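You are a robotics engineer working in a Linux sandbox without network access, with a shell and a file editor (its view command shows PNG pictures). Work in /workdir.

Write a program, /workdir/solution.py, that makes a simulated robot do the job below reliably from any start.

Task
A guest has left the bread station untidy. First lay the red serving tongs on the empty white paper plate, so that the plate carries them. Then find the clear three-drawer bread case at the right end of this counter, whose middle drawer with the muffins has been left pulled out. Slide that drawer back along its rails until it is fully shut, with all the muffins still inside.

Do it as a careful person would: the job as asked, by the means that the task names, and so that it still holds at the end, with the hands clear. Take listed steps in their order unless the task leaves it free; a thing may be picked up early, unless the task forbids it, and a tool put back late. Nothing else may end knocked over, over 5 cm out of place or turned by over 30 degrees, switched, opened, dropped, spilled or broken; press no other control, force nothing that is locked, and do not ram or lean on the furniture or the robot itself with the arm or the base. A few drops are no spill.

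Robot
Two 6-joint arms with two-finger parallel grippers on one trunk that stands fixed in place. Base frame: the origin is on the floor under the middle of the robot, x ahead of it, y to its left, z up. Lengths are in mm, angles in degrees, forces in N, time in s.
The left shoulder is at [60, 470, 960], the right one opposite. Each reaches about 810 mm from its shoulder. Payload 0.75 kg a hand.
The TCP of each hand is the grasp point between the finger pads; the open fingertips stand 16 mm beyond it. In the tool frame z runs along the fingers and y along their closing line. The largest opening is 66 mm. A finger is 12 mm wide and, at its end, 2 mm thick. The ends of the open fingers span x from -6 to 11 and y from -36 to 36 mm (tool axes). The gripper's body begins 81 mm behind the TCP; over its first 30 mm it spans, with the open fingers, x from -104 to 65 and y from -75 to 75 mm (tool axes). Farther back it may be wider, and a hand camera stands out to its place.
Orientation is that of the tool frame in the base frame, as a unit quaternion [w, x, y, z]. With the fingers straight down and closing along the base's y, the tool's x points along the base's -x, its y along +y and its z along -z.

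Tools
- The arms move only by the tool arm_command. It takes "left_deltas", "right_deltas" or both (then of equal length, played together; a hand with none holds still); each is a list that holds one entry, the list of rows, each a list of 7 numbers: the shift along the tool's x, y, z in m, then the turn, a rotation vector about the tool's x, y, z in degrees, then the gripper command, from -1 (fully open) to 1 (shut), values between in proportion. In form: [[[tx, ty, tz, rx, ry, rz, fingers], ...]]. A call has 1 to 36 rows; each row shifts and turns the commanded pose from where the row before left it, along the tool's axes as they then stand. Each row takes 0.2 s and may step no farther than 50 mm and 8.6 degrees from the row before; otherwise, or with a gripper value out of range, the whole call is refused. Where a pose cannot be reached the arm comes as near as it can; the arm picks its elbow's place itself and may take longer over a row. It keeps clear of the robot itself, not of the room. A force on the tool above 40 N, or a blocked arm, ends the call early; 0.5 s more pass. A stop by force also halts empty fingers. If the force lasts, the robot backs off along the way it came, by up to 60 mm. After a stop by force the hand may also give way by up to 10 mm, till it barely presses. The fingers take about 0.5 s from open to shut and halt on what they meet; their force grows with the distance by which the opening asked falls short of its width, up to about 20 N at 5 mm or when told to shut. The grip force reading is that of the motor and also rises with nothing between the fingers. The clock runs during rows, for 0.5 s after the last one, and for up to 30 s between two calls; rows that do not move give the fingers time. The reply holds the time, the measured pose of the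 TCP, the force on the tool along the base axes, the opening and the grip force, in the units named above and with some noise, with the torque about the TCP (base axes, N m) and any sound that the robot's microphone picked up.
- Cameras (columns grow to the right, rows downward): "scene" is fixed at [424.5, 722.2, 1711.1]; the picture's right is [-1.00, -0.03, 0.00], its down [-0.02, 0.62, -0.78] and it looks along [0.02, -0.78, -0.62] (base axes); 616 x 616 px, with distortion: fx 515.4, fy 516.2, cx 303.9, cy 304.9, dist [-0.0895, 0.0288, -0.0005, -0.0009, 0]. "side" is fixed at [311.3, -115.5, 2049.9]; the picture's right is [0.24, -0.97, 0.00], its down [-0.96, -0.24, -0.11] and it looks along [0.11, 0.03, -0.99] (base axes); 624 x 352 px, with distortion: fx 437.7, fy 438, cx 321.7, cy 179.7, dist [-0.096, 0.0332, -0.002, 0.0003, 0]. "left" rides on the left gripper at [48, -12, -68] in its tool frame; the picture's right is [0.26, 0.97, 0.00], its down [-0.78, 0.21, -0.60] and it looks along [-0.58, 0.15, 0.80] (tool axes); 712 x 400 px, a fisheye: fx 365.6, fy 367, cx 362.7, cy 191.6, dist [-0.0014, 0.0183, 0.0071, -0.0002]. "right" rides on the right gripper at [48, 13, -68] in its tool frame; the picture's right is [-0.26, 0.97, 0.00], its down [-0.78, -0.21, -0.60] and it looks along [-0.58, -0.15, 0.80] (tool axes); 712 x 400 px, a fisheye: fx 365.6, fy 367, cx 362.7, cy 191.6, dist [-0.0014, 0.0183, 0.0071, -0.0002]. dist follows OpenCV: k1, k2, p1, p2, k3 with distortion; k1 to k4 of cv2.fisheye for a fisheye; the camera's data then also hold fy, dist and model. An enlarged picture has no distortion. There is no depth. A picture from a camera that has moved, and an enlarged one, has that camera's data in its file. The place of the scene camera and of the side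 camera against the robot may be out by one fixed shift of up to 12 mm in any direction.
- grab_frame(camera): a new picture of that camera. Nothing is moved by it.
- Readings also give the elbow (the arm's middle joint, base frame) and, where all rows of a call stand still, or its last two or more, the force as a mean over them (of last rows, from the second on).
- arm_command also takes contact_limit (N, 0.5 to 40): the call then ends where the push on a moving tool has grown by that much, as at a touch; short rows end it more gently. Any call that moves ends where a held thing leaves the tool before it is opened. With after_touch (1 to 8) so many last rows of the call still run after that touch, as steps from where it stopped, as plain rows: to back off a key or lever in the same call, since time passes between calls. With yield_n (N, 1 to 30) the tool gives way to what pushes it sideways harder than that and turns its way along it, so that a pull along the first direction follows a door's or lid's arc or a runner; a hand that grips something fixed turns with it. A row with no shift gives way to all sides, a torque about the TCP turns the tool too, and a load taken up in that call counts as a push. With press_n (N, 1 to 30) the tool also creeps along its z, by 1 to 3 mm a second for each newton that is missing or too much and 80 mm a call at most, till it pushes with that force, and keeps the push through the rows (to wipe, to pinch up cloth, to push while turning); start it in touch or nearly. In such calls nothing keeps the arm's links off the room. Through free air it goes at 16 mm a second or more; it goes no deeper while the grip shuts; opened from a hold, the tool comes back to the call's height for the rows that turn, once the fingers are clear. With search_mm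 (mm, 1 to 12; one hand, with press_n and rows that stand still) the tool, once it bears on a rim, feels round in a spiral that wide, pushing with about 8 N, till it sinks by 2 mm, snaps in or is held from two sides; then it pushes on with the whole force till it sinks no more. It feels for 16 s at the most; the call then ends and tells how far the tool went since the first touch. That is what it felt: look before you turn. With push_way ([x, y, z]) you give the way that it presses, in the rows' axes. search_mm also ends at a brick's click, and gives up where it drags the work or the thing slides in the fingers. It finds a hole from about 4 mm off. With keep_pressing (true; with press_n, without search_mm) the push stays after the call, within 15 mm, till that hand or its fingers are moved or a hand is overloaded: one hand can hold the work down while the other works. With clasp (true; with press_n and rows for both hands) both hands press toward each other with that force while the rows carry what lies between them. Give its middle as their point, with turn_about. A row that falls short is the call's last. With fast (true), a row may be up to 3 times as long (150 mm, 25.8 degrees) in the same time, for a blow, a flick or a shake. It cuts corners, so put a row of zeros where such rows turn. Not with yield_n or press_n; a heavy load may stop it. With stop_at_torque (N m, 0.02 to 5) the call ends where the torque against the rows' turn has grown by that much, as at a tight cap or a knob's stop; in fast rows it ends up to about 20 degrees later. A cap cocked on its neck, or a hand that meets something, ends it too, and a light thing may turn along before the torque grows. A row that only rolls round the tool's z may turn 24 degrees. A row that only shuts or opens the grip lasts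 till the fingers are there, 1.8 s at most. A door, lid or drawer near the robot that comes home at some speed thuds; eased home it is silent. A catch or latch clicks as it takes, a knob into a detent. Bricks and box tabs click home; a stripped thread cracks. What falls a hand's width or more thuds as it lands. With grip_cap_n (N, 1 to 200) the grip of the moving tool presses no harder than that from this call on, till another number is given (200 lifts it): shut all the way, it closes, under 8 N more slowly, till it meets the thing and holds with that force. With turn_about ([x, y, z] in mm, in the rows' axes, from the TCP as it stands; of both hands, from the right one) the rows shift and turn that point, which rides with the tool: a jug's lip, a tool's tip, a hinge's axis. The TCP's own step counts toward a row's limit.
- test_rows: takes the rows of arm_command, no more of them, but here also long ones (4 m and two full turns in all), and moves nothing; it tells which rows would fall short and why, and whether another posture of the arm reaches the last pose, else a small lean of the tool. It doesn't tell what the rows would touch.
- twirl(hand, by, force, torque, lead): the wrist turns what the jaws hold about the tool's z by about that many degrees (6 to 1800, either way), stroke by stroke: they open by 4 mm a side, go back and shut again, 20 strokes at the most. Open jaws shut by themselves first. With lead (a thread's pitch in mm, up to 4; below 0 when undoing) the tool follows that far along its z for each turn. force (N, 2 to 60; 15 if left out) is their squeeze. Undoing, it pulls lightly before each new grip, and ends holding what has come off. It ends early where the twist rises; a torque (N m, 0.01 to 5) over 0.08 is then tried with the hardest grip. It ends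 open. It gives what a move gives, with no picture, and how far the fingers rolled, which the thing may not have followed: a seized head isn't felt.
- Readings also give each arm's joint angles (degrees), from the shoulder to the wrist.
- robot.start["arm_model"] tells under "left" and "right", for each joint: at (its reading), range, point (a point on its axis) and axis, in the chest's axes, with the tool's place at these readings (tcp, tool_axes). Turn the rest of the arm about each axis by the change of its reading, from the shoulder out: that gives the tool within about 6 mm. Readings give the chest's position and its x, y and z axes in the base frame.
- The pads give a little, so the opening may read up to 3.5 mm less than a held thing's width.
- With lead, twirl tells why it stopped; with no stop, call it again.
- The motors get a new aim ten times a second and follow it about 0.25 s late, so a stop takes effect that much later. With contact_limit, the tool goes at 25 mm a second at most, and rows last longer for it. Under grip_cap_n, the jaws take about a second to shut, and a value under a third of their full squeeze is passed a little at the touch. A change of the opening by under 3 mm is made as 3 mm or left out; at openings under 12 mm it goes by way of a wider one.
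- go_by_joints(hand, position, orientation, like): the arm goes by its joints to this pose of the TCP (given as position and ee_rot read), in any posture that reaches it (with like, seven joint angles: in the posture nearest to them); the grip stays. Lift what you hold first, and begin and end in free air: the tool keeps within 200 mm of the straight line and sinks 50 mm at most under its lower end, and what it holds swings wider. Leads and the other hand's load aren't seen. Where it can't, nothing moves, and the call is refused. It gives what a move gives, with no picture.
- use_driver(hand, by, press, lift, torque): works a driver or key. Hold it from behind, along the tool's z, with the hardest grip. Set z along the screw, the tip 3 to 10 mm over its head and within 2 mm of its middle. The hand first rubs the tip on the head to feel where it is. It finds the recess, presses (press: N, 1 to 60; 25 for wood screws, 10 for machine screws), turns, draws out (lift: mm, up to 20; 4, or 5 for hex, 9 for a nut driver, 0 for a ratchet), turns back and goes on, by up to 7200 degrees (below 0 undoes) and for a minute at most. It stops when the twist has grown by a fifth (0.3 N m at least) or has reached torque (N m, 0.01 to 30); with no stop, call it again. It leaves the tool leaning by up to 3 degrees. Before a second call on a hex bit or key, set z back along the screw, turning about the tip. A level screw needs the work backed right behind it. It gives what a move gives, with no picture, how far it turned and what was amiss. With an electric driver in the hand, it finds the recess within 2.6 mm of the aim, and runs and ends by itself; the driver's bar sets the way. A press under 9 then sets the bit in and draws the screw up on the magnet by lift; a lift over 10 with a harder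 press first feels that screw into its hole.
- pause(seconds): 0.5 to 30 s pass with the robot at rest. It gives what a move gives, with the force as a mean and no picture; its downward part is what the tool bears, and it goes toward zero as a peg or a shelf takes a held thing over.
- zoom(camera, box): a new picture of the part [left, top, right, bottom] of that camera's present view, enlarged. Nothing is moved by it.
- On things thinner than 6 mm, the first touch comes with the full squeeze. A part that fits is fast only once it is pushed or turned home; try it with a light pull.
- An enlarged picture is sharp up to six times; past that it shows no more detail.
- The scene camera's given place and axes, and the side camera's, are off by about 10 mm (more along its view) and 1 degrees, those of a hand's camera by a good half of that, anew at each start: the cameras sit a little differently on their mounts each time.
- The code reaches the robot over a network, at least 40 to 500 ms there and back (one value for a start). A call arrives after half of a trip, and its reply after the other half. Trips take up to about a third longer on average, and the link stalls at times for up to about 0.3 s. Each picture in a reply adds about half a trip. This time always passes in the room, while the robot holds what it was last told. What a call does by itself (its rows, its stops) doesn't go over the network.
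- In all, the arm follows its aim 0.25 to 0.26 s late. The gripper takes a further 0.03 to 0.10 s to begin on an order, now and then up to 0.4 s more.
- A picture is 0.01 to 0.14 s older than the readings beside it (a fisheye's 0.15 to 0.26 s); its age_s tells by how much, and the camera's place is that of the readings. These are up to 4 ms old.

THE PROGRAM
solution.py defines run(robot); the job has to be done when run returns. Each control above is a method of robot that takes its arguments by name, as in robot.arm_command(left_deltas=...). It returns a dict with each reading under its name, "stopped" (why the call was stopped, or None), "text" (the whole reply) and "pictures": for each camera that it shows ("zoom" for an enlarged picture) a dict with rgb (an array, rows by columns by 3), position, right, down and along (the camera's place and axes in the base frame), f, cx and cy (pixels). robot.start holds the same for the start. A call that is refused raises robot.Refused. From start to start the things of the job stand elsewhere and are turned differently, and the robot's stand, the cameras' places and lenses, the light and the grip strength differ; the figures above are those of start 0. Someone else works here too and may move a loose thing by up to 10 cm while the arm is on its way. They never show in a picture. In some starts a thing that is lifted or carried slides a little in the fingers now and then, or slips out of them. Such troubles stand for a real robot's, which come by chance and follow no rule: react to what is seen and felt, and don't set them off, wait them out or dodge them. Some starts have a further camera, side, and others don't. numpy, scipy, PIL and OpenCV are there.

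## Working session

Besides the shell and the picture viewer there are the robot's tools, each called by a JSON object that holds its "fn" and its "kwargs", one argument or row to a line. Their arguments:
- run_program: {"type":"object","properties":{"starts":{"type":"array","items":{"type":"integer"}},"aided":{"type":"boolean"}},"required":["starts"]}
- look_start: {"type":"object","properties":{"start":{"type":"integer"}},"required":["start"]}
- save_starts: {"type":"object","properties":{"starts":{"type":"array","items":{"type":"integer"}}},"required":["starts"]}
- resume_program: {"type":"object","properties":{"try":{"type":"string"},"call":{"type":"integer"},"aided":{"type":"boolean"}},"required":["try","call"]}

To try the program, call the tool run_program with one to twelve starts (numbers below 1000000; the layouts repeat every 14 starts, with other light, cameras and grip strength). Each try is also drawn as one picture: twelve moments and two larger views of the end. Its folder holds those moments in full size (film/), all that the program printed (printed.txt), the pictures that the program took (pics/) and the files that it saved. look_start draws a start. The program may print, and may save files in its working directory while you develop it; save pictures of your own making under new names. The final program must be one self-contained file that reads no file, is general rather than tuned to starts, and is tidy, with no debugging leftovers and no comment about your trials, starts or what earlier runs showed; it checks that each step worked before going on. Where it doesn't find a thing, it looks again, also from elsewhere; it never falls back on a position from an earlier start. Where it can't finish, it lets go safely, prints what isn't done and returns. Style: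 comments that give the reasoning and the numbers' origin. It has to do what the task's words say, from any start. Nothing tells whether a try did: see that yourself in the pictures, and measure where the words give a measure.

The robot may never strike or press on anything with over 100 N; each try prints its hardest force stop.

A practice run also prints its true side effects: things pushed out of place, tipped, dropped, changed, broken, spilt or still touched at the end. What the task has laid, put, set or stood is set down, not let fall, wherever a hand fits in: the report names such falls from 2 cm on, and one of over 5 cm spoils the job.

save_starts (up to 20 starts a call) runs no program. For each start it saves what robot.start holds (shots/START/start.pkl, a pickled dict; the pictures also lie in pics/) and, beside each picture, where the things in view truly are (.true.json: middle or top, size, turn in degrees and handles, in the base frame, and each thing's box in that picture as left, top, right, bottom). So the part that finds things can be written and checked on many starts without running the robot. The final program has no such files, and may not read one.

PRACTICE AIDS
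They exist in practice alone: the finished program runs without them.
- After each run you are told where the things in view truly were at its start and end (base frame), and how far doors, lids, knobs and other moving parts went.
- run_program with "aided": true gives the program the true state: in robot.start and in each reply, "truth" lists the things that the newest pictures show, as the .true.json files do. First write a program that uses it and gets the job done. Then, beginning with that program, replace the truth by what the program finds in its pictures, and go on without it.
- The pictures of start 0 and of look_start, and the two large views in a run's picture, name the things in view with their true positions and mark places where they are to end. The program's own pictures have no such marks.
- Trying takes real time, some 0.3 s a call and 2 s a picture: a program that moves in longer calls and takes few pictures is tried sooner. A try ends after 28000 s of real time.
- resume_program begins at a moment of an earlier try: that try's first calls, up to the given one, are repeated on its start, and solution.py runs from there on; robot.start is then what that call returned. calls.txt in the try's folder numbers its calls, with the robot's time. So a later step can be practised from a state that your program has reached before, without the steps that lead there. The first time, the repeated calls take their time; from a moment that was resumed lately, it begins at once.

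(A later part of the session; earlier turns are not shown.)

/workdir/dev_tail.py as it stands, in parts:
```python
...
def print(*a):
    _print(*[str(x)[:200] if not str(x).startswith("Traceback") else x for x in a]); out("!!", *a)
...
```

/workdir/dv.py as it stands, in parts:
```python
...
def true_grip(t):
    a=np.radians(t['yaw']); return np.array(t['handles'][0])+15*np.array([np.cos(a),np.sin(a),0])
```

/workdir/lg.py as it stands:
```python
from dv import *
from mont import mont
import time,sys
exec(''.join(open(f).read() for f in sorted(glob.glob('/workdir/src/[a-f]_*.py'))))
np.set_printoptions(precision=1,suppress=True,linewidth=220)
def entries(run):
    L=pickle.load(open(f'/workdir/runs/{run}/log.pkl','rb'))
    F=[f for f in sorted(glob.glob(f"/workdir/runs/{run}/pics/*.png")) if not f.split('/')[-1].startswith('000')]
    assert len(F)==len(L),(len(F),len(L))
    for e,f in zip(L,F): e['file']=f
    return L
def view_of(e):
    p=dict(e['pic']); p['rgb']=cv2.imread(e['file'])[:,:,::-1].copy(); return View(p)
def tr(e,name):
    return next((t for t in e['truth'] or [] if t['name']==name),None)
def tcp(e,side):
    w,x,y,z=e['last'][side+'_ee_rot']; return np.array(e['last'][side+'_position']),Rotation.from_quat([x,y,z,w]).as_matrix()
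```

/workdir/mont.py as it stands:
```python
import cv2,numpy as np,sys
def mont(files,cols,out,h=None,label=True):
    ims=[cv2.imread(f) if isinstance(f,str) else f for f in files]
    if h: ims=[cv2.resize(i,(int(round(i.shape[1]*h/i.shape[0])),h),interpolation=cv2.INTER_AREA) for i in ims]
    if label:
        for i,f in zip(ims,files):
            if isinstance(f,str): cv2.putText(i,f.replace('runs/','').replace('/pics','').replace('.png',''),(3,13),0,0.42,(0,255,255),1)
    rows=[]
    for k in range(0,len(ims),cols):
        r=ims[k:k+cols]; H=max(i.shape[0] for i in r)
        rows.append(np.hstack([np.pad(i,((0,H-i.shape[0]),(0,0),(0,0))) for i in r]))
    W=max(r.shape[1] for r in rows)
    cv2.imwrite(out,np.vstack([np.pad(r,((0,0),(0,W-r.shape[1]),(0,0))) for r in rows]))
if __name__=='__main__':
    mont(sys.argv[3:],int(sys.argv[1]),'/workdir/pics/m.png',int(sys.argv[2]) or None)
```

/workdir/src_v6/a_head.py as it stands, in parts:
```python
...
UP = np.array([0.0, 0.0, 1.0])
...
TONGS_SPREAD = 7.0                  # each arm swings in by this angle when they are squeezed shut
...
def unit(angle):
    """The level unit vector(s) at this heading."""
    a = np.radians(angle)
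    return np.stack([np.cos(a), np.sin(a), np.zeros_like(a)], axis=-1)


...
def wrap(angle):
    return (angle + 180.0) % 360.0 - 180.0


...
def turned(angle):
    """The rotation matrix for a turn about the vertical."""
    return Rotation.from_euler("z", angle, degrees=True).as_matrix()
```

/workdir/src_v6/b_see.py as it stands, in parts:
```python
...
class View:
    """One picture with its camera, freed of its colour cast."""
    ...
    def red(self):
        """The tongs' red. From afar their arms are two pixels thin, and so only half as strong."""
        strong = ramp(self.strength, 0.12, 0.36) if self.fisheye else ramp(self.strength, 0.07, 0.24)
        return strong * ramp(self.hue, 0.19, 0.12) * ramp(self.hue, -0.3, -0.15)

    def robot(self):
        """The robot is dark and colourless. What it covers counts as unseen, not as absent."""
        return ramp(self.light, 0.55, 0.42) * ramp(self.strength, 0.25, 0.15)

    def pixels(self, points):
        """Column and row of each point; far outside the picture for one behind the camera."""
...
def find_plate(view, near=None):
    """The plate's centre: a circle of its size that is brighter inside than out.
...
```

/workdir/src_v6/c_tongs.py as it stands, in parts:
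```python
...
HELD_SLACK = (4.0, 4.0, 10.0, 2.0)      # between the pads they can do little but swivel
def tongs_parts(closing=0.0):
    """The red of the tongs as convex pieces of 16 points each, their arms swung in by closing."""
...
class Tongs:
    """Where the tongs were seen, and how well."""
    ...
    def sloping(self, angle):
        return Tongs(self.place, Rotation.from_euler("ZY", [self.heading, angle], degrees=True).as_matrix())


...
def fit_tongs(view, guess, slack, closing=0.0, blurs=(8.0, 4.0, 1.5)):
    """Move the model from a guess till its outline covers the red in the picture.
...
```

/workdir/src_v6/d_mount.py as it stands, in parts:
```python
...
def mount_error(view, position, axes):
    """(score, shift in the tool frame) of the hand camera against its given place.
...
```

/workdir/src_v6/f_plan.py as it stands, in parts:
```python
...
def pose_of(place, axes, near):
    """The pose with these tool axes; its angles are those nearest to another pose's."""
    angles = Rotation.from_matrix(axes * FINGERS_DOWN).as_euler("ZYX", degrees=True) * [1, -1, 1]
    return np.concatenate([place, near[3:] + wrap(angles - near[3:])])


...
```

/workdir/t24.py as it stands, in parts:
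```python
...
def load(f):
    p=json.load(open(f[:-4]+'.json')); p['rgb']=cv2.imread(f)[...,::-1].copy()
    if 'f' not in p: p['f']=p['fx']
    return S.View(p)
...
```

View /workdir/v42.png

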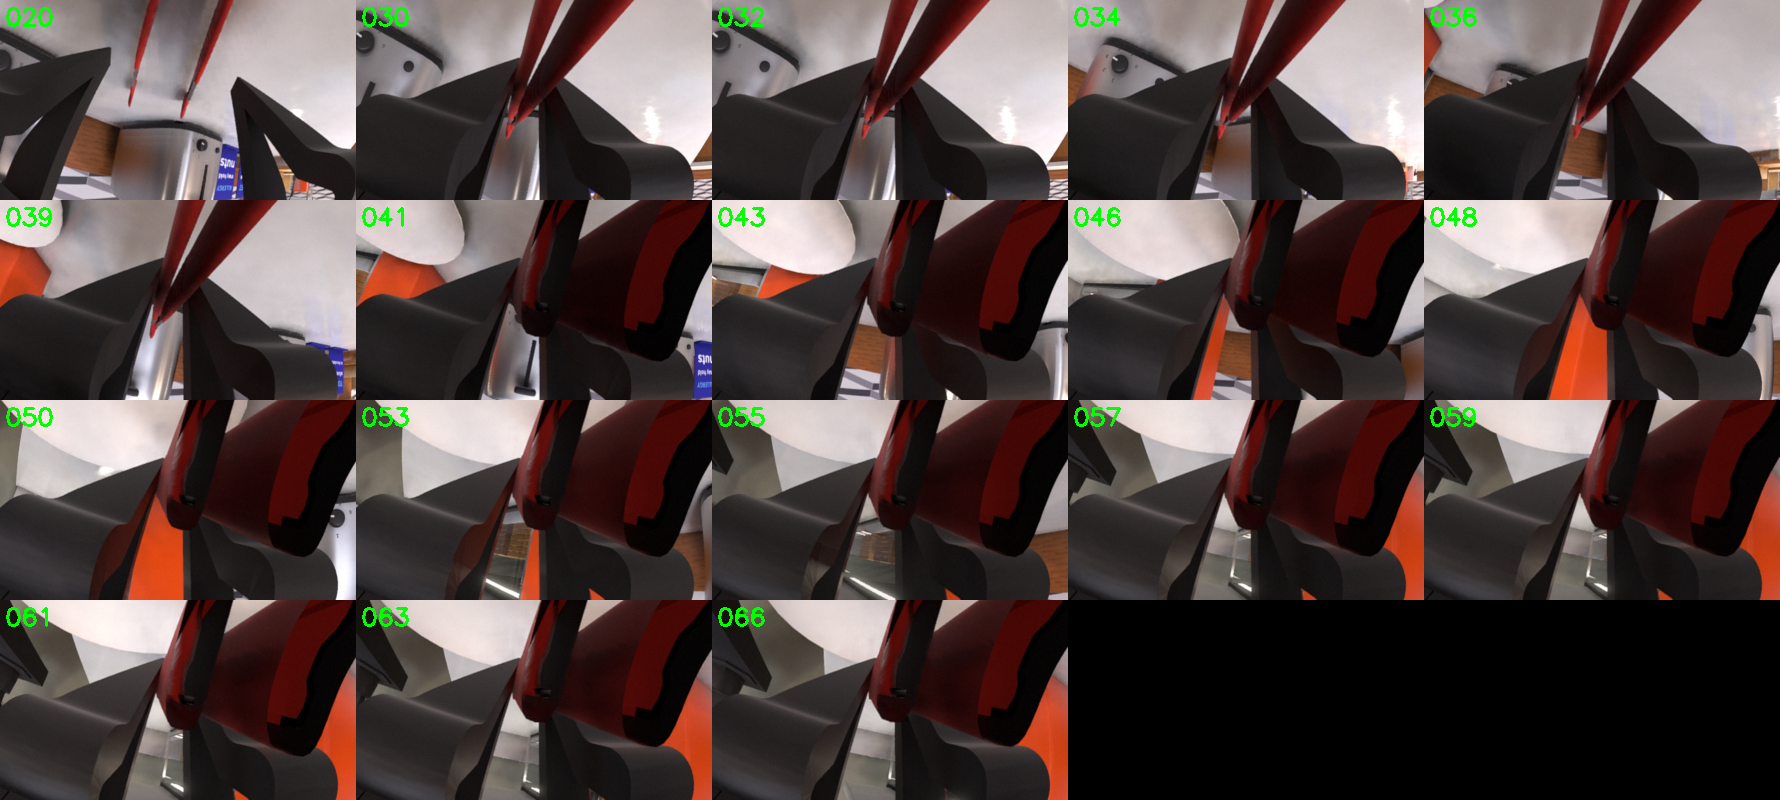

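View /workdir/runs/040_start5004/film.png

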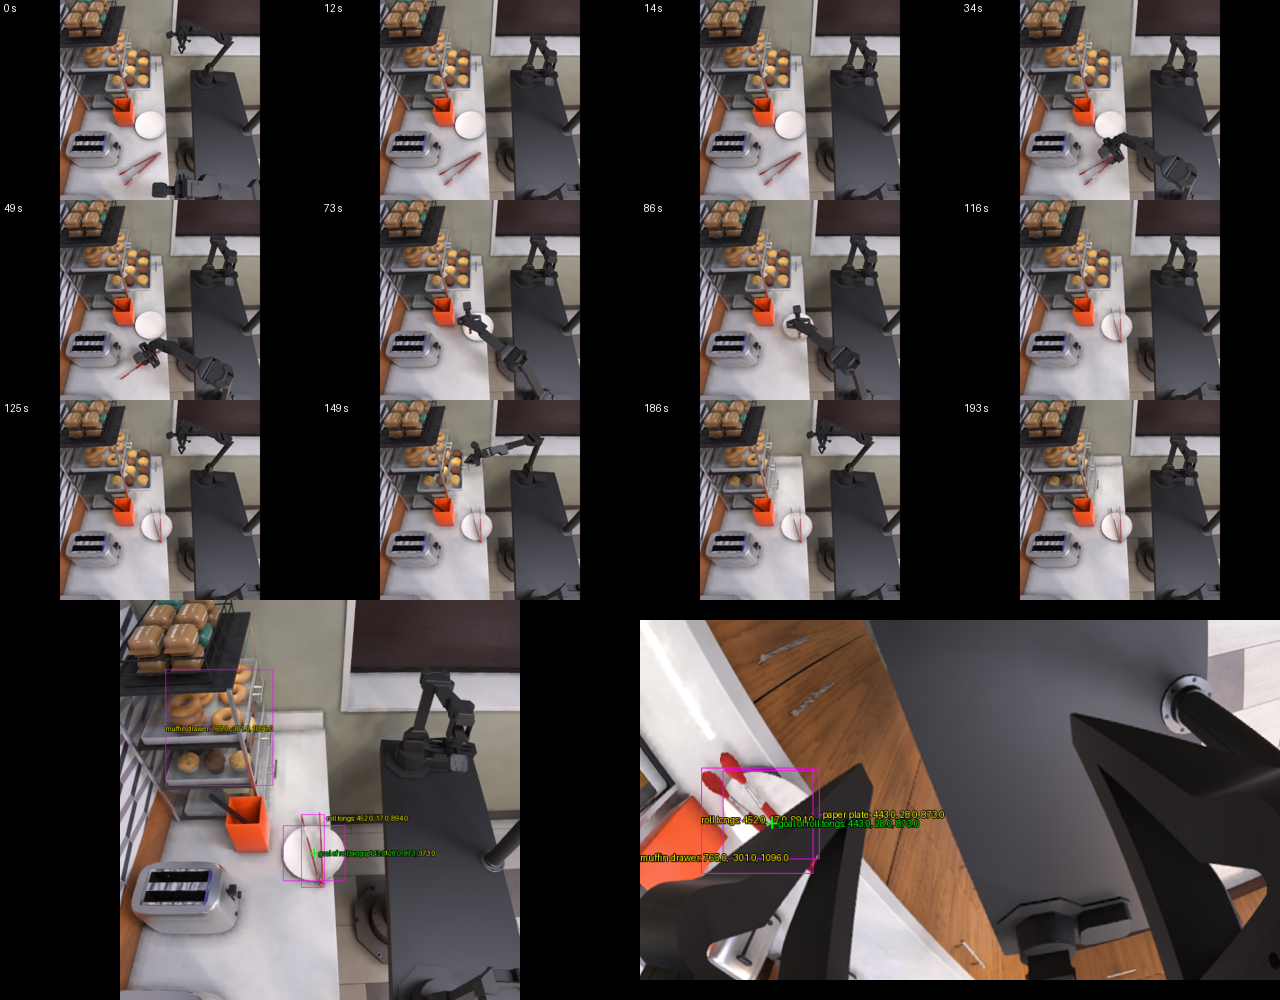

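```bash
cd /workdir && cat t32.py; python3 - <<'EOF'
import glob,re,numpy as np
for r in sorted(glob.glob('runs/0*/trace.txt')):
    L=[l for l in open(r) if l.startswith('## held')]
    if not L: continue
    B=[max([tuple(map(float,m)) for m in re.findall(r'\((\S+) (\S+)\)',l)]) for l in L]
    B=np.array(B); print(r[5:-10],len(B),'match %.2f..%.2f slope %.0f..%.0f'%(B[:,0].min(),B[:,0].max(),B[:,1].min(),B[:,1].max()))
EOF
cat > t47.py <<'EOF'
from t11 import *
np.set_printoptions(precision=2)
last=None
for f in sorted(glob.glob('runs/040_start5004/pics/*scene.png'))[1:]:
    p=find_plate(View(load(f)),last); last=p.place if p else last; print(f[-13:],p)
EOF
python3 t47.py; sed -n 20,75p runs/040_start5004/calls.txt | tr '\n' ';'
```

```text
import re,glob,sys
import numpy as np
for f in sorted(sum([glob.glob(a+'*/trace.txt') for a in sys.argv[1:]],[])):
    on=False; seq=[]; short=None
    for l in open(f):
        if l.startswith('@@ bottom'): on=True; seq=[]; short=None; hd=float(l.split('[')[1].split()[3]); tl=float(l.split('[')[1].split()[4])
        m=re.search(r'## carry .* short (\S+)',l)
        if m and short is None: short=m.group(1)
        m=re.search(r' [lr] \d+ \[ *(\S+) +(\S+) +(\S+) *\] F.*T\[(\S+), (\S+), (\d+)\] y(\S+) t(\d+) f(\d+)',l)
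        if m and on: seq.append(list(map(float,m.groups())))
        if on and (l.startswith('@@ carried') or 'let go on' in l):
            on=False; s=np.array(seq)
            ahead='blades' if abs((s[0,6]-hd+180)%360-180)<90 else 'hinge '
            print(f.split('/')[1].replace('start','').ljust(8),ahead,'tilt %.0f short'%tl,str(short).rjust(3),'t',''.join('%x'%min(int(t),15) for t in s[:,7]).ljust(15),'dz %.0f>%.0f'%(s[1,5]-s[1,2],s[-1,5]-s[-1,2]),'z %.0f..%.0f'%(s[1:,5].min(),s[1:,5].max()),'foot last5 %.0f'%s[-5:,8].min())
026_start106 17 match 0.95..1.00 slope -5..2
026_start107 12 match 1.00..1.00 slope -2..5
026_start111 10 match 0.97..0.98 slope -0..2
026_start125 10 match 0.99..1.00 slope -2..5
026_start178 9 match 0.75..0.98 slope -28..2
026_start99 14 match 0.96..0.99 slope -3..3
028_start1015 9 match 0.96..0.97 slope -1..0
029_start1001 8 match 0.97..0.98 slope 0..2
029_start1015 8 match 0.97..0.98 slope -1..1
029_start1024 9 match 0.94..0.97 slope 2..11
029_start1029 7 match 0.99..1.00 slope 20..22
029_start1038 9 match 0.94..0.98 slope 2..6
029_start1043 7 match 0.98..0.99 slope -1..3
031_start2009 9 match 0.99..0.99 slope 7..10
032_start1015 12 match 0.96..0.97 slope -1..1
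032_start2009 14 match 0.92..1.00 slope -6..5
033_start2009 15 match 0.95..1.00 slope -29..5
033_start2023 8 match 0.98..0.98 slope 0..2
033_start2037 13 match 0.94..0.99 slope -4..5
033_start2051 8 match 0.96..0.97 slope 0..2
033_start2065 8 match 0.95..0.96 slope -2..1
033_start2079 11 match 0.95..0.99 slope -3..16
039_start3002 17 match 0.98..1.00 slope 14..18
039_start3036 12 match 0.98..0.99 slope -5..5
039_start3047 10 match 1.00..1.00 slope -2..6
039_start3053 12 match 0.96..0.98 slope -2..8
039_start3054 10 match 0.94..0.99 slope 2..10
039_start3068 12 match 0.95..0.98 slope 1..5
039_start3084 18 match 1.00..1.00 slope -0..2
005_scene.png Find(score=0.9658154845237732, place=array([488.,  12., 882.]), heading=0.0)
006_scene.png Find(score=0.9668339490890503, place=array([488.,  12., 882.]), heading=0.0)
007_scene.png Find(score=0.9664528369903564, place=array([488.,  12., 882.]), heading=0.0)
008_scene.png Find(score=0.9663230180740356, place=array([488.,  12., 882.]), heading=0.0)
009_scene.png Find(score=0.966255247592926, place=array([488.,  12., 882.]), heading=0.0)
014_scene.png Find(score=0.9657160639762878, place=array([490.,  12., 882.]), heading=0.0)
031_scene.png Find(score=0.9632929563522339, place=array([488.,  14., 882.]), heading=0.0)
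058_scene.png Find(score=0.9761837124824524, place=array([432.,  22., 882.]), heading=0.0)
067_scene.png Find(score=0.9614542126655579, place=array([432.,  20., 882.]), heading=0.0)
094_scene.png Find(score=0.9491897225379944, place=array([442.,  20., 882.]), heading=0.0)
095_scene.png Find(score=0.9492584466934204, place=array([442.,  20., 882.]), heading=0.0)
144_scene.png Find(score=0.9434313178062439, place=array([442.,  20., 882.]), heading=0.0)
145_scene.png Find(score=0.9432641863822937, place=array([442.,  20., 882.]), heading=0.0)
20 42.5 s arm_command;21 43.6 s arm_command;22 45.4 s arm_command;23 48.4 s arm_command;24 48.5 s grab_frame;25 48.8 s grab_frame;26 49.4 s grab_frame;27 51.4 s arm_command;28 51.5 s grab_frame;29 53.5 s arm_command;30 53.6 s grab_frame;31 55.6 s arm_command;32 55.7 s grab_frame;33 58.2 s arm_command;34 58.3 s grab_frame;35 60.3 s arm_command;36 60.4 s grab_frame;37 62.5 s arm_command;38 62.6 s grab_frame;39 64.6 s arm_command;40 64.7 s grab_frame;41 66.7 s arm_command;42 66.8 s grab_frame;43 68.8 s arm_command;44 68.9 s grab_frame;45 70.9 s arm_command;46 71.0 s grab_frame;47 73.0 s arm_command;48 73.1 s grab_frame;49 73.5 s grab_frame;50 74.0 s grab_frame;51 75.4 s arm_command;52 75.5 s grab_frame;53 77.5 s arm_command;54 77.6 s grab_frame;55 79.4 s arm_command;56 79.5 s grab_frame;57 79.8 s grab_frame;58 82.5 s arm_command;59 83.5 s arm_command;60 84.5 s arm_command;61 85.5 s arm_command;62 86.5 s arm_command;63 87.6 s arm_command;64 88.6 s arm_command;65 89.6 s arm_command;66 90.7 s arm_command;67 91.7 s arm_command;68 92.7 s arm_command;69 93.7 s arm_command;70 94.7 s arm_command;71 95.8 s arm_command;72 97.6 s arm_command;73 99.0 s arm_command;74 100.6 s arm_command;75 103.2 s arm_command;
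```

```bash
cd /workdir && cat src/d_mount.py; grep -A1 -B2 "## held" runs/033_start2009/trace.txt | grep -v "^--" | grep -E "held|T\[" | cut -c1-150 | head -40; cat > t48.py <<'EOF'
from t11 import *
np.set_printoptions(precision=2)
CAM={'left':([48,-12,-68],[[0.26,0.97,0],[-0.78,0.21,-0.6],[-0.58,0.15,0.8]]),'right':([48,13,-68],[[-0.26,0.97,0],[-0.78,-0.21,-0.6],[-0.58,-0.15,0.8]])}
def hand_of(f):
    side='left' if 'left' in f else 'right'; d=f.rsplit('/',1)[0]; v0=View(load(d+f'/000_{side}.png')); v=View(load(f))
    A0=Rotation.from_quat([-0.001,1,0.001 if side=='left' else -0.001,-0.004]).as_matrix(); p0=np.array([300.1,470 if side=='left' else -470,1157.5])
    A=v.axes.T@v0.axes@A0; p=v.origin-A@A0.T@(v0.origin-p0)
    m=mount_error(v0,p0,A0)
    if m[0]>.5: v.origin+=A@m[1]
    return v,pose_of(p,A,np.zeros(6))
if __name__=='__main__':
  for f in sorted(glob.glob('runs/040_start5004/pics/*left.png'))[4:]:
    v,pose=hand_of(f); t=Tongs(pose[:3]-7*UP,turned(pose[3]))
    print(f[-12:],pose.round(),[(round(x.match,2),round(x.slope)) for x in (fit_tongs(v,t.sloping(a),HELD_SLACK,TONGS_SPREAD) for a in (0,-20,20))],'red %.3f'%v.red().mean())
EOF
python3 t48.py
```

```text
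# ---------------------------------------------------------------------------------------------
# The hand camera's true place

# The outline of an open finger's end as the hand camera sees it, in the tool frame: a point on its
# outer edge, the tip's two corners, a point on its inner edge. The other finger mirrors it in y.
FINGER_OUTLINE = np.array([[12.6, 40.7, -2.0], [8.7, 33.4, 16.0], [-1.0, 33.0, 16.0], [-4.4, 33.0, -3.0]])


def mount_error(view, position, axes):
    """(score, shift in the tool frame) of the hand camera against its given place.

    It is off by 5 to 10 mm, most of the room the tongs have between the fingers. The shift that
    lays the open fingers' outline on the edges in the picture takes that out.
    """
    points, tangents = [], []
    for side in (1, -1):
        corners = FINGER_OUTLINE * [1, side, 1]
        for a, b in zip(corners, corners[1:]):
            points += list(np.linspace(a, b, 9)[1:-1])
            tangents += [side * (b - a) / np.linalg.norm(b - a)] * 7
    points, tangents = position + np.array(points) @ axes.T, np.array(tangents) @ axes.T
    along = view.pixels(points + tangents) - view.pixels(points)
    along /= np.linalg.norm(along, axis=1, keepdims=True)

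    shift = np.zeros(3)
    for step, count, blur in ((1.25, 13, 2.5), (0.3, 5, 1.0)):
        gy, gx = np.gradient(smooth(np.log(view.light + 0.1), blur))
        scale = 1.0 / np.sqrt(gx ** 2 + gy ** 2 + (0.15 / blur) ** 2)   # any clear edge counts alike
        steps = np.arange(-count, count + 1) * step
        shifts = shift + np.stack(np.meshgrid(steps, steps, steps), axis=-1).reshape(-1, 3)
        column, row = np.clip(view.pixels(points - (shifts @ axes.T)[:, None]), 0, view.size - 1).transpose(2, 0, 1)
        across = [map_coordinates(g * scale, [row, column], order=1) for g in (gx, gy)]
        score = (across[1] * along[:, 0] - across[0] * along[:, 1]).mean(axis=1)
        shift = shifts[np.argmax(score)]
    return float(score.max()), shift


## held (0.00 22.49) (0.95 -7.16) (0.87 21.90)
## held (0.95 -7.01) (0.95 -7.01) (0.88 20.71)
 48 t136 l 5 [516.1  88.3 950.4] F [-11.  15.  -8.] w 11.1 T[538, 100, 953] y-168 t2 f935 
## held (0.95 -6.43) (0.95 -6.68) (0.88 12.83)
 50 t138 l 5 [500.8  65.7 951.1] F [-19.  28.  -6.] w 10.9 T[525, 79, 953] y-168 t4 f926 
## held (0.96 -2.98) (0.92 -17.86) (0.00 27.02)
 52 t140 l 6 [482.8  37.3 942.3] F [ 1. -2.  4.] w 10.9 T[508, 46, 944] y-176 t4 f918 
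## held (0.96 -2.32) (0.93 -18.78) (0.93 24.00)
 54 t142 l 7 [461.7   6.4 935.3] F [ 4. -7. -2.] w 10.9 T[489, 11, 936] y176 t4 f912 
## held (0.95 -4.60) (0.94 -18.24) (0.88 22.11)
 56 t144 l 6 [446.1 -21.5 935.4] F [  7. -15.  -3.] w 10.9 T[474, -21, 936] y168 t4 f912 
## held (0.92 -8.74) (0.95 -29.24) (0.87 24.25)
## held (1.00 3.65) (0.00 3.15) (1.00 4.30)
## held (1.00 3.63) (0.00 2.87) (1.00 4.23)
106 t224 r 6 [462.3 -53.2 950.6] F [14. 22. -1.] w 11.5 T[478, -43, 944] y175 t3 f922 
## held (1.00 3.42) (0.00 3.16) (1.00 4.45)
108 t226 r 6 [467.8 -86.2 944.6] F [14. 19. -1.] w 11.5 T[481, -73, 937] y-175 t2 f917 
## held (1.00 2.28) (0.00 2.27) (1.00 2.49)
110 t228 r 6 [ 469.7 -114.8  944.5] F [15. 17. -2.] w 11.5 T[480, -100, 936] y-166 t2 f917 
## held (1.00 2.15) (0.00 1.75) (1.00 2.27)
112 t230 r 6 [ 476.4 -146.1  943. ] F [16. 15. -2.] w 11.5 T[483, -130, 933] y-157 t2 f914 
## held (1.00 2.93) (0.00 2.60) (0.99 3.50)
114 t232 r 5 [ 480.3 -171.   943.3] F [16. 13. -2.] w 11.5 T[486, -154, 933] y-157 t1 f915 
## held (0.99 2.38) (0.00 2.62) (0.99 3.49)
116 t234 r 5 [ 484.2 -198.5  944.6] F [16. 12. -1.] w 11.5 T[490, -182, 934] y-156 t2 f915 
## held (1.00 4.09) (0.00 3.83) (1.00 4.57)
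030_left.png [497. 304. 946.  39.  32.  -0.] [(0.97, 4), (0.0, 3), (0.97, 4)] red 0.090
032_left.png [497. 304. 946.  39.  32.  -0.] [(0.97, 4), (0.0, 3), (0.97, 4)] red 0.090
034_left.png [484. 277. 952.  29.  32.  -1.] [(0.97, 4), (0.0, 3), (0.97, 4)] red 0.095
036_left.png [466. 251. 953.  19.  32.  -1.] [(0.98, 5), (0.0, 5), (0.98, 5)] red 0.092
039_left.png [453. 224. 945.   8.  32.   0.] [(0.99, 6), (0.0, 6), (0.99, 6)] red 0.095
041_left.png [436. 198. 952.  -2.  32.  -1.] [(0.0, 26), (0.0, 10), (0.92, 14)] red 0.218
043_left.png [441. 174. 955. -13.  33.  -0.] [(0.91, 15), (0.0, 12), (0.89, 18)] red 0.227
046_left.png [453. 146. 945. -25.  32.  -0.] [(0.93, 16), (0.0, 10), (0.93, 16)] red 0.233
048_left.png [459. 122. 943. -36.  32.  -0.] [(0.94, 10), (0.0, 11), (0.94, 12)] red 0.233
050_left.png [469.  96. 945. -47.  32.   0.] [(0.95, 13), (0.0, 12), (0.94, 15)] red 0.243
053_left.png [476.  71. 950. -58.  32.  -0.] [(0.94, 12), (0.0, 12), (0.94, 14)] red 0.234
055_left.png [485.  46. 944. -69.  32.   0.] [(0.93, 12), (0.0, 7), (0.93, 12)] red 0.221
057_left.png [492.  20. 945. -80.  32.  -0.] [(0.94, 13), (0.0, 10), (0.94, 13)] red 0.225
059_left.png [492.  20. 945. -80.  32.  -0.] [(0.94, 12), (0.0, 10), (0.94, 13)] red 0.226
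061_left.png [493.  20. 945. -80.  32.  -0.] [(0.94, 12), (0.0, 11), (0.94, 13)] red 0.226
063_left.png [468.  24. 938. -79.  32.  -0.] [(0.94, 13), (0.0, 11), (0.94, 14)] red 0.213
066_left.png [437.  28. 947. -80.  32.   1.] [(0.94, 13), (0.0, 12), (0.94, 14)] red 0.210
```

```bash
cd /workdir && python3 t32.py runs/02 runs/03 | awk '{print}' | sort -k2,2 -k6,6n | cut -c1-100
```

```text
026_99   blades tilt 31 short  -4 t 02232           dz -8>-8 z 940..954 foot last5 865
025_45   blades tilt 30 short  -3 t 24454334333     dz -10>-10 z 935..945 foot last5 914
026_99   blades tilt 31 short  -3 t 1134323232      dz -6>-4 z 938..952 foot last5 922
024_97   blades tilt 37 short  15 t 3555459888      dz -9>-12 z 918..933 foot last5 879
024_97   blades tilt 36 short  30 t dbffeff         dz 7>6 z 926..969 foot last5 881
025_97   hinge  tilt 37 short  31 t 221222344255    dz -3>-21 z 921..947 foot last5 897
025_86   hinge  tilt 36 short  32 t 2311111112334   dz -8>-14 z 928..950 foot last5 914
025_107  blades tilt 31 short  -3 t 1242            dz -6>-6 z 940..955 foot last5 865
026_107  blades tilt 30 short  -3 t 024222222       dz -6>-6 z 939..955 foot last5 921
025_102  blades tilt 38 short  -2 t 53223222322     dz -5>-7 z 937..946 foot last5 917
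025_113  blades tilt 31 short  -2 t 033465555556    dz -7>-5 z 938..954 foot last5 910
026_111  blades tilt 37 short  -2 t 3312222121      dz -9>-10 z 934..956 foot last5 918
026_107  blades tilt 30 short  -1 t 0242            dz -5>-4 z 941..955 foot last5 865
026_125  blades tilt 37 short  -1 t 3322211222      dz -12>-14 z 935..955 foot last5 916
024_104  blades tilt 36 short   0 t 0233333333322   dz -8>-5 z 923..932 foot last5 905
024_113  blades tilt 32 short  14 t 135555432333    dz -10>-6 z 917..932 foot last5 899
024_194  blades tilt 30 short  20 t 5577788777      dz -10>-3 z 924..941 foot last5 901
026_106  hinge  tilt 36 short  -1 t fffffffff       dz -7>-10 z 931..951 foot last5 916
024_175  hinge  tilt 36 short   0 t 5644544         dz 2>3 z 904..934 foot last5 902
025_111  hinge  tilt 37 short  15 t 110ffffffffff   dz -0>-4 z 931..960 foot last5 857
026_106  hinge  tilt 31 short  15 t 3222323334      dz 1>-2 z 937..953 foot last5 919
024_175  hinge  tilt 36 short  16 t 333322222       dz -6>-11 z 904..922 foot last5 896
024_178  hinge  tilt 36 short  16 t 112245346       dz -8>-11 z 916..939 foot last5 884
024_187  hinge  tilt 38 short  17 t 0221112333      dz 5>1 z 918..931 foot last5 900
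026_178  hinge  tilt 36 short  31 t 113111111       dz -13>-17 z 931..971 foot last5 914
025_178  hinge  tilt 36 short  32 t 1132aa99a       dz -4>-20 z 923..959 foot last5 891
039_3047 blades tilt 24 short  -3 t 0142221114      dz -6>-7 z 937..952 foot last5 911
039_3036 blades tilt 25 short  -2 t 445555566       dz -8>-4 z 938..951 foot last5 917
039_3053 blades tilt 32 short  -2 t 101222233333    dz -10>-6 z 934..951 foot last5 920
039_3084 blades tilt 38 short  -1 t 4332223233      dz -9>-10 z 937..948 foot last5 916
039_3002 blades tilt 36 short  -0 t 1ffffffeedffff  dz -1>1 z 948..971 foot last5 896
032_2009 hinge  tilt 36 short  -3 t 343222211       dz -6>-12 z 922..943 foot last5 914
033_2037 hinge  tilt 37 short  -3 t 333222112       dz -5>-10 z 921..944 foot last5 915
024_1001 hinge  tilt 36 short  -2 t 4432223223      dz -0>-1 z 908..944 foot last5 905
033_2079 hinge  tilt 37 short  -2 t 322122121       dz -10>-16 z 932..944 foot last5 922
024_1001 hinge  tilt 36 short  -1 t 334433333       dz -7>-10 z 900..923 foot last5 895
033_2009 hinge  tilt 32 short  -0 t 333322212       dz -6>-11 z 921..944 foot last5 914
033_2009 hinge  tilt 37 short   1 t 43224444        dz 3>1 z 933..953 foot last5 912
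033_2037 hinge  tilt 37 short  14 t 4444333         dz 1>2 z 929..960 foot last5 922
028_1015 hinge  tilt 36 short  15 t 3322222222      dz -3>-6 z 920..943 foot last5 921
029_1001 hinge  tilt 36 short  15 t 332222222       dz -5>-6 z 927..944 foot last5 923
029_1029 hinge  tilt 36 short  15 t 3fffffff        dz 5>2 z 938..981 foot last5 904
029_1043 hinge  tilt 36 short  15 t 33222222        dz -3>-5 z 928..945 foot last5 921
031_2009 hinge  tilt 36 short  15 t 3889877777      dz -2>-6 z 929..946 foot last5 905
032_1015 hinge  tilt 36 short  15 t 3322221111      dz -4>-7 z 929..942 foot last5 922
033_2051 hinge  tilt 36 short  15 t 232222111       dz -4>-7 z 929..943 foot last5 921
033_2065 hinge  tilt 36 short  15 t 33222211        dz -6>-9 z 929..945 foot last5 924
029_1015 hinge  tilt 37 short  16 t 332222222       dz -7>-9 z 928..944 foot last5 922
033_2023 hinge  tilt 36 short  17 t 22222221        dz -4>-7 z 939..945 foot last5 923
032_2009 hinge  tilt 36 short  21 t 4543333         dz 2>2 z 925..965 foot last5 922
029_1024 hinge  tilt 36 short  31 t 1013356544      dz -14>-12 z 928..964 foot last5 917
029_1038 hinge  tilt 36 short  32 t 1113346444      dz -15>-14 z 927..960 foot last5 918
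039_3068 hinge  tilt 36 short  32 t 1012132333      dz -15>-14 z 928..956 foot last5 919
039_3054 hinge  tilt 36 short  33 t 01123456555     dz -11>-11 z 929..953 foot last5 914
```

```bash
cd /workdir && for r in 024_start97 026_start106 025_start111 039_start3002 029_start1029; do echo == $r; awk '/@@ gripped/{p=1} /@@ opened/{p=0} p' runs/$r/trace.txt | grep -E " t(1[2-9]|[2-9][0-9]) f" | sed -E 's/F \[[^]]*\]//' | cut -c1-120 | awk 'NR<=3 || NR%3==0' ; done
```

```text
== 024_start97
 88 t202 l 5 [524.5  23.1 937. ]  w 8.7 T[516, 9, 943] y-81 t16 f882 P[531, -83, 873] 
 90 t206 l 3 [523.1  22.6 937. ]  w 8.7 T[514, 8, 943] y-81 t16 f882 
 91 t207 l 5 [519.   -3.5 962.8]  w 8.7 T[511, -18, 969] y-77 t14 f914 
 94 pic left T[502, -75, 942] y-70 t16 f881
 98 t218 l 2 [506.6 -61.8 916.4]  w 8.7 T[502, -76, 923] y-70 t15 f865 
== 026_start106
== 025_start111
 37 t106 l 6 [561.8 212.6 944.9]  w 11.0 T[575, 238, 953] y-150 t26 f866 
 38 t108 l 6 [548.  188.2 943.3]  w 11.0 T[567, 211, 950] y-162 t25 f865 
 39 t110 l 6 [536.5 162.3 940. ]  w 11.0 T[560, 182, 946] y-173 t23 f865 
 42 t115 l 6 [504.8  87.9 940.8]  w 11.0 T[535, 94, 943] y155 t22 f866 
 45 t120 l 6 [508.9  14.8 940.3]  w 11.0 T[536, 4, 937] y123 t20 f865 
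 49 t124 l 6 [520.4 -10.6 924.9]  w 11.0 T[545, -28, 919] y111 t14 f865 P[523, -23, 889] 
== 039_start3002
 32 t92 l 13 [500.2 301.8 949.2]  w 11.2 T[496, 282, 948] y32 t15 f888 
 36 t98 l 6 [491.1 279.  967.5]  w 11.2 T[484, 260, 967] y24 t15 f908 
 38 t101 l 6 [472.7 260.8 968.1]  w 11.2 T[463, 243, 967] y14 t15 f908 
 44 t109 l 6 [433.5 198.5 959.9]  w 11.2 T[417, 187, 960] y-13 t15 f901 
 47 pic left T[421, 167, 972] y-25 t14 f916
 52 t120 l 6 [472.1  99.2 958.8]  w 11.0 T[453, 105, 959] y-61 t16 f896 
 58 t129 l 6 [501.9  28.1 964.3]  w 11.0 T[489, 44, 965] y-97 t16 f903 
 67 t140 l 11 [493.8  11.9 933.9]  w 11.0 T[479, 25, 934] y-86 t15 f876 
 70 t144 l 2 [493.9  12.7 929.2]  w 11.0 T[479, 26, 929] y-86 t15 f870 
 73 t148 l 2 [493.3  12.1 920.1]  w 11.0 T[478, 26, 920] y-86 t14 f865 P[492, 21, 884] 
== 029_start1029
 34 t67 r 13 [503.9  -3.9 932.6]  w 11.1 T[526, 11, 938] y-175 t20 f867 
 35 t68 r 4 [502.7  -5.6 943.2]  w 11.1 T[525, 9, 949] y-175 t21 f876 
 39 t72 r 6 [496.6 -39.4 972. ]  w 11.1 T[519, -24, 977] y-174 t20 f904 
 45 t78 r 6 [ 483.5 -160.2  977.5]  w 11.1 T[503, -142, 981] y-169 t20 f909 
 50 t85 r 13 [ 475.5 -204.4  934.8]  w 11.1 T[494, -185, 938] y-167 t22 f862 P[491, -199, 885] 
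 53 t89 r 2 [ 474.1 -205.3  922.9]  w 11.1 T[493, -186, 926] y-167 t19 f856 P[486, -198, 897] 
```

```bash
cd /workdir && cat > t49.py <<'EOF'
import lg
from lg import *
lg.note=lambda *a:None
from t48 import hand_of
D=[]
for r in sorted(glob.glob('runs/0[123]*/log.pkl')):
    run=r.split('/')[1]
    try: L=entries(run)
    except Exception: continue
    for e in L:
        s=e['cam']
        if s in('left','right') and 8<e['last'][s+'_gripper_width']<20:
            t=tr(e,'roll tongs')
            if not t: continue
            p,A=tcp(e,s); pose=pose_of(p,A,np.zeros(6)); tilt=min(t['tilt'],180-t['tilt'])
            sg=np.sign(t['handles'][0][2]-t['centre'][2]) or 0
            v=view_of(e); red=v.red()
            D.append(dict(run=run,n=e['n'],tag=e['tag'],file=e['file'],pose=pose,slope=sg*tilt,yaw=t['yaw'],G=true_grip(t),red=red.mean(),e=e))
pickle.dump(D,open('held.pkl','wb'))
import itertools
for run,g in itertools.groupby(D,key=lambda d:d['run']):
    g=list(g)
    if max(abs(d['slope']) for d in g)<7: continue
    print(run,'blades' if abs(wrap(g[0]['yaw']-g[0]['pose'][3]))<90 else 'hinge',round(g[0]['pose'][4]),' '.join('%d:%.0f'%(d['slope'],1000*d['red']) for d in g))
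print(len(D))
EOF
python3 t49.py; cat > t50.py <<'EOF'
from t48 import *
v,pose=hand_of('runs/040_start5004/pics/030_left.png')
def area(v,t):
    c=np.zeros(v.size[::-1],np.uint8)
    for part in np.int32(np.clip(v.pixels(tongs_parts(TONGS_SPREAD)@t.axes.T+t.place),-4000,4000)): cv2.fillConvexPoly(c,cv2.convexHull(part),1)
    return c.mean()
S=np.arange(-40,31,5); print(S)
for flip in (0,180):
  for short in (0,17,34):
    t=Tongs(pose[:3]-7*UP+short*unit(pose[3]),turned(pose[3]+flip)); print(flip,short,np.array([round(1000*area(v,t.sloping(s*(1 if flip==0 else -1)))) for s in S]))
EOF
python3 t50.py
```

```text
016_start28 hinge 37 9:43
024_start194 blades 32 -7:159 -7:157
024_start97 blades 37 8:142 16:208
025_start111 hinge 37 19:51
025_start178 hinge 37 -10:50
029_start1029 hinge 37 21:47 21:47 20:49 20:51 20:54 20:49 20:48
031_start2009 hinge 37 8:64 8:64 9:64 8:65 7:67 7:66 7:63 7:63 7:63
039_start3002 blades 37 15:209 15:210 15:214 15:211 15:212 15:209 15:204 14:212 14:213 13:220 16:217 16:219 16:217 16:218 16:218 16:218 16:219
039_start3036 blades 25 4:74 4:74 -5:74 -5:70 -5:72 -5:71 -5:70 -6:68 -6:70 -6:71 -7:71 0:72
355
[-40 -35 -30 -25 -20 -15 -10  -5   0   5  10  15  20  25  30]
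0 0 [ 64  64  65  65  63  63  64  68  72  83 108 189 291 540 542]
0 17 [ 56  57  58  58  58  59  60  65  73  92 144 267 472 413 214]
0 34 [ 49  51  52  52  53  54  57  63  74 100 285 242 177 669 105]
180 0 [70 69 70 68 67 66 66 66 70 78 87 98 96 91 91]
180 17 [60 61 61 61 60 60 60 59 58 56 52 48 42 43 48]
180 34 [ 49  50  49  47  46  44  42  39  36  33  50 431 518  74  31]
```

```bash
cd /workdir && cat > t51.py <<'EOF'
from t48 import *
import itertools
np.set_printoptions(precision=2)
v,pose=hand_of('runs/040_start5004/pics/030_left.png')
free=np.maximum(1-v.robot(),cv2.dilate(v.red(),np.ones((25,25),np.uint8)))
def mask(v,t):
    c=np.zeros(v.size[::-1],np.uint8)
    for part in np.int32(np.clip(v.pixels(tongs_parts(TONGS_SPREAD)@t.axes.T+t.place),-4000,4000)): cv2.fillConvexPoly(c,cv2.convexHull(part),1)
    return c*free
def iou(a,b): return np.minimum(a,b).sum()/np.maximum(a,b).sum()
S=np.arange(-30,26,5); print('near end up by',S)
for base in (-8,0,5):
 for flip in (0,180):
  for short in (0,17,34):
    t=Tongs(pose[:3]-7*UP+short*unit(pose[3]),turned(pose[3]+flip)); sg=1 if flip==0 else -1
    def sw(s):
        R=Rotation.from_rotvec(unit(pose[3]+90)*s,degrees=True).as_matrix(); c=pose[:3]-7*UP+5*unit(pose[3]); return Tongs(c+R@(t.place-c),R@t.axes)
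    m0=mask(v,sw(base)); print('tilt',32+base,flip,short,np.array([iou(m0,mask(v,sw(base+s))) for s in S]))
D=pickle.load(open('held.pkl','rb'))
for run,g in itertools.groupby(D,key=lambda d:d['run']):
    g=list(g)
    if len(g)<6: continue
    R=[View(load(d['file'])).red() for d in g]
    print(run,' '.join('%d:%.2f'%(d['slope'],iou(R[0],r)) for d,r in zip(g,R)))
R=[View(load(f)).red() for f in sorted(glob.glob('runs/040_start5004/pics/*left.png'))[4:]]; print(np.array([iou(R[0],r) for r in R]))
EOF
python3 t51.py
```

```text
near end up by [-30 -25 -20 -15 -10  -5   0   5  10  15  20  25]
tilt 24 0 0 [0.56 0.59 0.63 0.69 0.75 0.84 1.   0.81 0.63 0.46 0.29 0.2 ]
tilt 24 0 17 [0.57 0.6  0.63 0.69 0.77 0.85 1.   0.82 0.64 0.46 0.29 0.21]
tilt 24 0 34 [0.57 0.6  0.63 0.68 0.77 0.87 1.   0.82 0.64 0.44 0.22 0.15]
tilt 24 180 0 [0.57 0.6  0.65 0.71 0.79 0.87 1.   0.82 0.66 0.5  0.4  0.33]
tilt 24 180 17 [0.58 0.62 0.65 0.73 0.8  0.87 1.   0.85 0.7  0.55 0.43 0.32]
tilt 24 180 34 [0.61 0.64 0.67 0.74 0.81 0.89 1.   0.86 0.74 0.61 0.47 0.12]
tilt 32 0 0 [0.45 0.5  0.55 0.61 0.67 0.79 1.   0.73 0.47 0.29 0.19 0.16]
tilt 32 0 17 [0.46 0.49 0.54 0.61 0.67 0.79 1.   0.73 0.47 0.3  0.21 0.22]
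tilt 32 0 34 [0.46 0.48 0.53 0.6  0.68 0.79 1.   0.76 0.36 0.19 0.27 0.26]
tilt 32 180 0 [0.48 0.52 0.57 0.63 0.7  0.81 1.   0.75 0.56 0.45 0.32 0.25]
tilt 32 180 17 [0.51 0.55 0.6  0.65 0.72 0.82 1.   0.78 0.61 0.45 0.33 0.15]
tilt 32 180 34 [0.56 0.59 0.64 0.7  0.77 0.85 1.   0.81 0.66 0.24 0.06 0.07]
tilt 37 0 0 [0.38 0.41 0.46 0.51 0.59 0.73 1.   0.64 0.37 0.23 0.2  0.1 ]
tilt 37 0 17 [0.37 0.41 0.45 0.5  0.59 0.73 1.   0.63 0.38 0.26 0.25 0.15]
tilt 37 0 34 [0.37 0.41 0.46 0.52 0.6  0.76 1.   0.46 0.23 0.33 0.28 0.23]
tilt 37 180 0 [0.41 0.45 0.48 0.54 0.61 0.75 1.   0.74 0.56 0.39 0.25 0.2 ]
tilt 37 180 17 [0.45 0.49 0.53 0.57 0.65 0.78 1.   0.77 0.57 0.41 0.18 0.28]
tilt 37 180 34 [0.51 0.55 0.59 0.64 0.7  0.81 1.   0.8  0.27 0.06 0.06 0.05]
026_start106 0:1.00 2:0.92 2:0.89 2:0.89 3:0.88 2:0.86 3:0.85 3:0.80 3:0.80 -5:0.34 -5:0.34 5:0.33 -4:0.30 0:0.30 -5:0.30 0:0.29 0:0.28
026_start107 -2:1.00 -2:0.98 -4:0.96 -2:0.88 -2:0.87 -4:0.87 -2:0.87 -2:0.85 -2:0.85 -2:0.84 -2:0.82 -2:0.80
026_start111 0:1.00 0:0.97 0:0.96 2:0.95 0:0.91 2:0.86 2:0.84 0:0.86 0:0.84 1:0.80
026_start125 3:1.00 3:0.97 2:0.96 2:0.95 2:0.93 0:0.88 1:0.88 2:0.86 2:0.81 2:0.78
026_start178 0:1.00 0:0.94 3:0.78 1:0.73 1:0.61 0:0.61 0:0.38 0:0.36 0:0.35
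026_start99 -2:1.00 -2:0.97 2:0.84 -3:0.81 0:0.85 0:0.85 -3:0.82 -4:0.75 -3:0.74 -2:0.70 -3:0.69 -3:0.70 -3:0.70 -2:0.62
028_start1015 2:1.00 2:0.95 2:0.86 2:0.83 0:0.74 0:0.70 2:0.70 0:0.71 2:0.70
029_start1001 2:1.00 2:0.93 0:0.91 2:0.81 0:0.70 2:0.69 2:0.75 2:0.75
029_start1015 0:1.00 0:0.97 2:0.80 0:0.74 0:0.68 0:0.72 0:0.73 2:0.71
029_start1024 1:1.00 1:0.95 0:0.72 0:0.74 0:0.68 6:0.57 5:0.53 4:0.50 4:0.51
029_start1029 21:1.00 21:0.97 20:0.90 20:0.85 20:0.79 20:0.85 20:0.87
029_start1038 1:1.00 1:0.89 0:0.69 0:0.71 4:0.65 6:0.61 4:0.60 4:0.53 0:0.54
029_start1043 0:1.00 0:0.92 0:0.83 2:0.76 0:0.72 0:0.72 0:0.74
031_start2009 8:1.00 8:0.97 9:0.95 8:0.91 7:0.87 7:0.85 7:0.87 7:0.85 7:0.83
032_start1015 0:1.00 0:0.96 2:0.94 0:0.86 2:0.80 0:0.80 0:0.81 0:0.79 1:0.77 1:0.76 1:0.77 0:0.76
032_start2009 4:1.00 4:0.91 3:0.83 3:0.78 3:0.73 3:0.66 3:0.11 3:0.11 2:0.12 2:0.12 2:0.11 0:0.12 1:0.12 0:0.12
033_start2009 2:1.00 2:0.89 2:0.81 4:0.51 4:0.49 4:0.53 4:0.53 3:0.16 3:0.16 3:0.17 0:0.17 2:0.17 0:0.17 0:0.17 0:0.17
033_start2023 2:1.00 2:0.93 0:0.91 2:0.80 0:0.73 0:0.73 0:0.79 0:0.76
033_start2037 4:1.00 4:0.93 4:0.91 3:0.86 3:0.88 3:0.13 3:0.13 2:0.13 2:0.13 2:0.13 0:0.13 0:0.13 0:0.13
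033_start2051 0:1.00 0:0.92 0:0.83 0:0.79 0:0.74 0:0.74 0:0.73 1:0.77
033_start2065 0:1.00 0:0.91 0:0.91 0:0.83 0:0.77 0:0.75 -1:0.74 0:0.78
033_start2079 0:1.00 0:0.96 0:0.92 0:0.92 0:0.91 0:0.88 -2:0.85 -1:0.80 -1:0.80 0:0.82 -2:0.85
039_start3002 15:1.00 15:0.97 15:0.93 15:0.92 15:0.91 15:0.92 15:0.90 14:0.86 14:0.88 13:0.87 16:0.80 16:0.81 16:0.83 16:0.84 16:0.84 16:0.84 16:0.84
039_start3036 4:1.00 4:0.89 -5:0.83 -5:0.83 -5:0.80 -5:0.79 -5:0.76 -6:0.75 -6:0.72 -6:0.72 -7:0.72 0:0.73
039_start3047 -1:1.00 -1:0.96 -4:0.92 -2:0.87 -2:0.88 -2:0.86 0:0.82 0:0.79 0:0.76 4:0.67
039_start3053 0:1.00 0:0.91 0:0.79 2:0.81 0:0.80 0:0.75 -2:0.78 -3:0.67 -3:0.69 -3:0.71 -3:0.68 0:0.64
039_start3054 1:1.00 1:0.84 2:0.64 0:0.69 0:0.65 5:0.67 6:0.59 5:0.55 5:0.56 5:0.51
039_start3068 1:1.00 1:0.93 0:0.78 0:0.74 3:0.75 0:0.72 -3:0.69 0:0.64 0:0.57 0:0.57 0:0.57 0:0.58
039_start3084 3:1.00 3:0.98 3:0.97 2:0.96 2:0.96 2:0.94 3:0.93 2:0.92 3:0.89 3:0.86 3:0.86 2:0.86 2:0.88 2:0.89 2:0.88 2:0.85 2:0.85 2:0.85
[1.   0.97 0.92 0.91 0.86 0.1  0.1  0.12 0.12 0.12 0.13 0.13 0.13 0.13 0.13 0.15 0.16]
```

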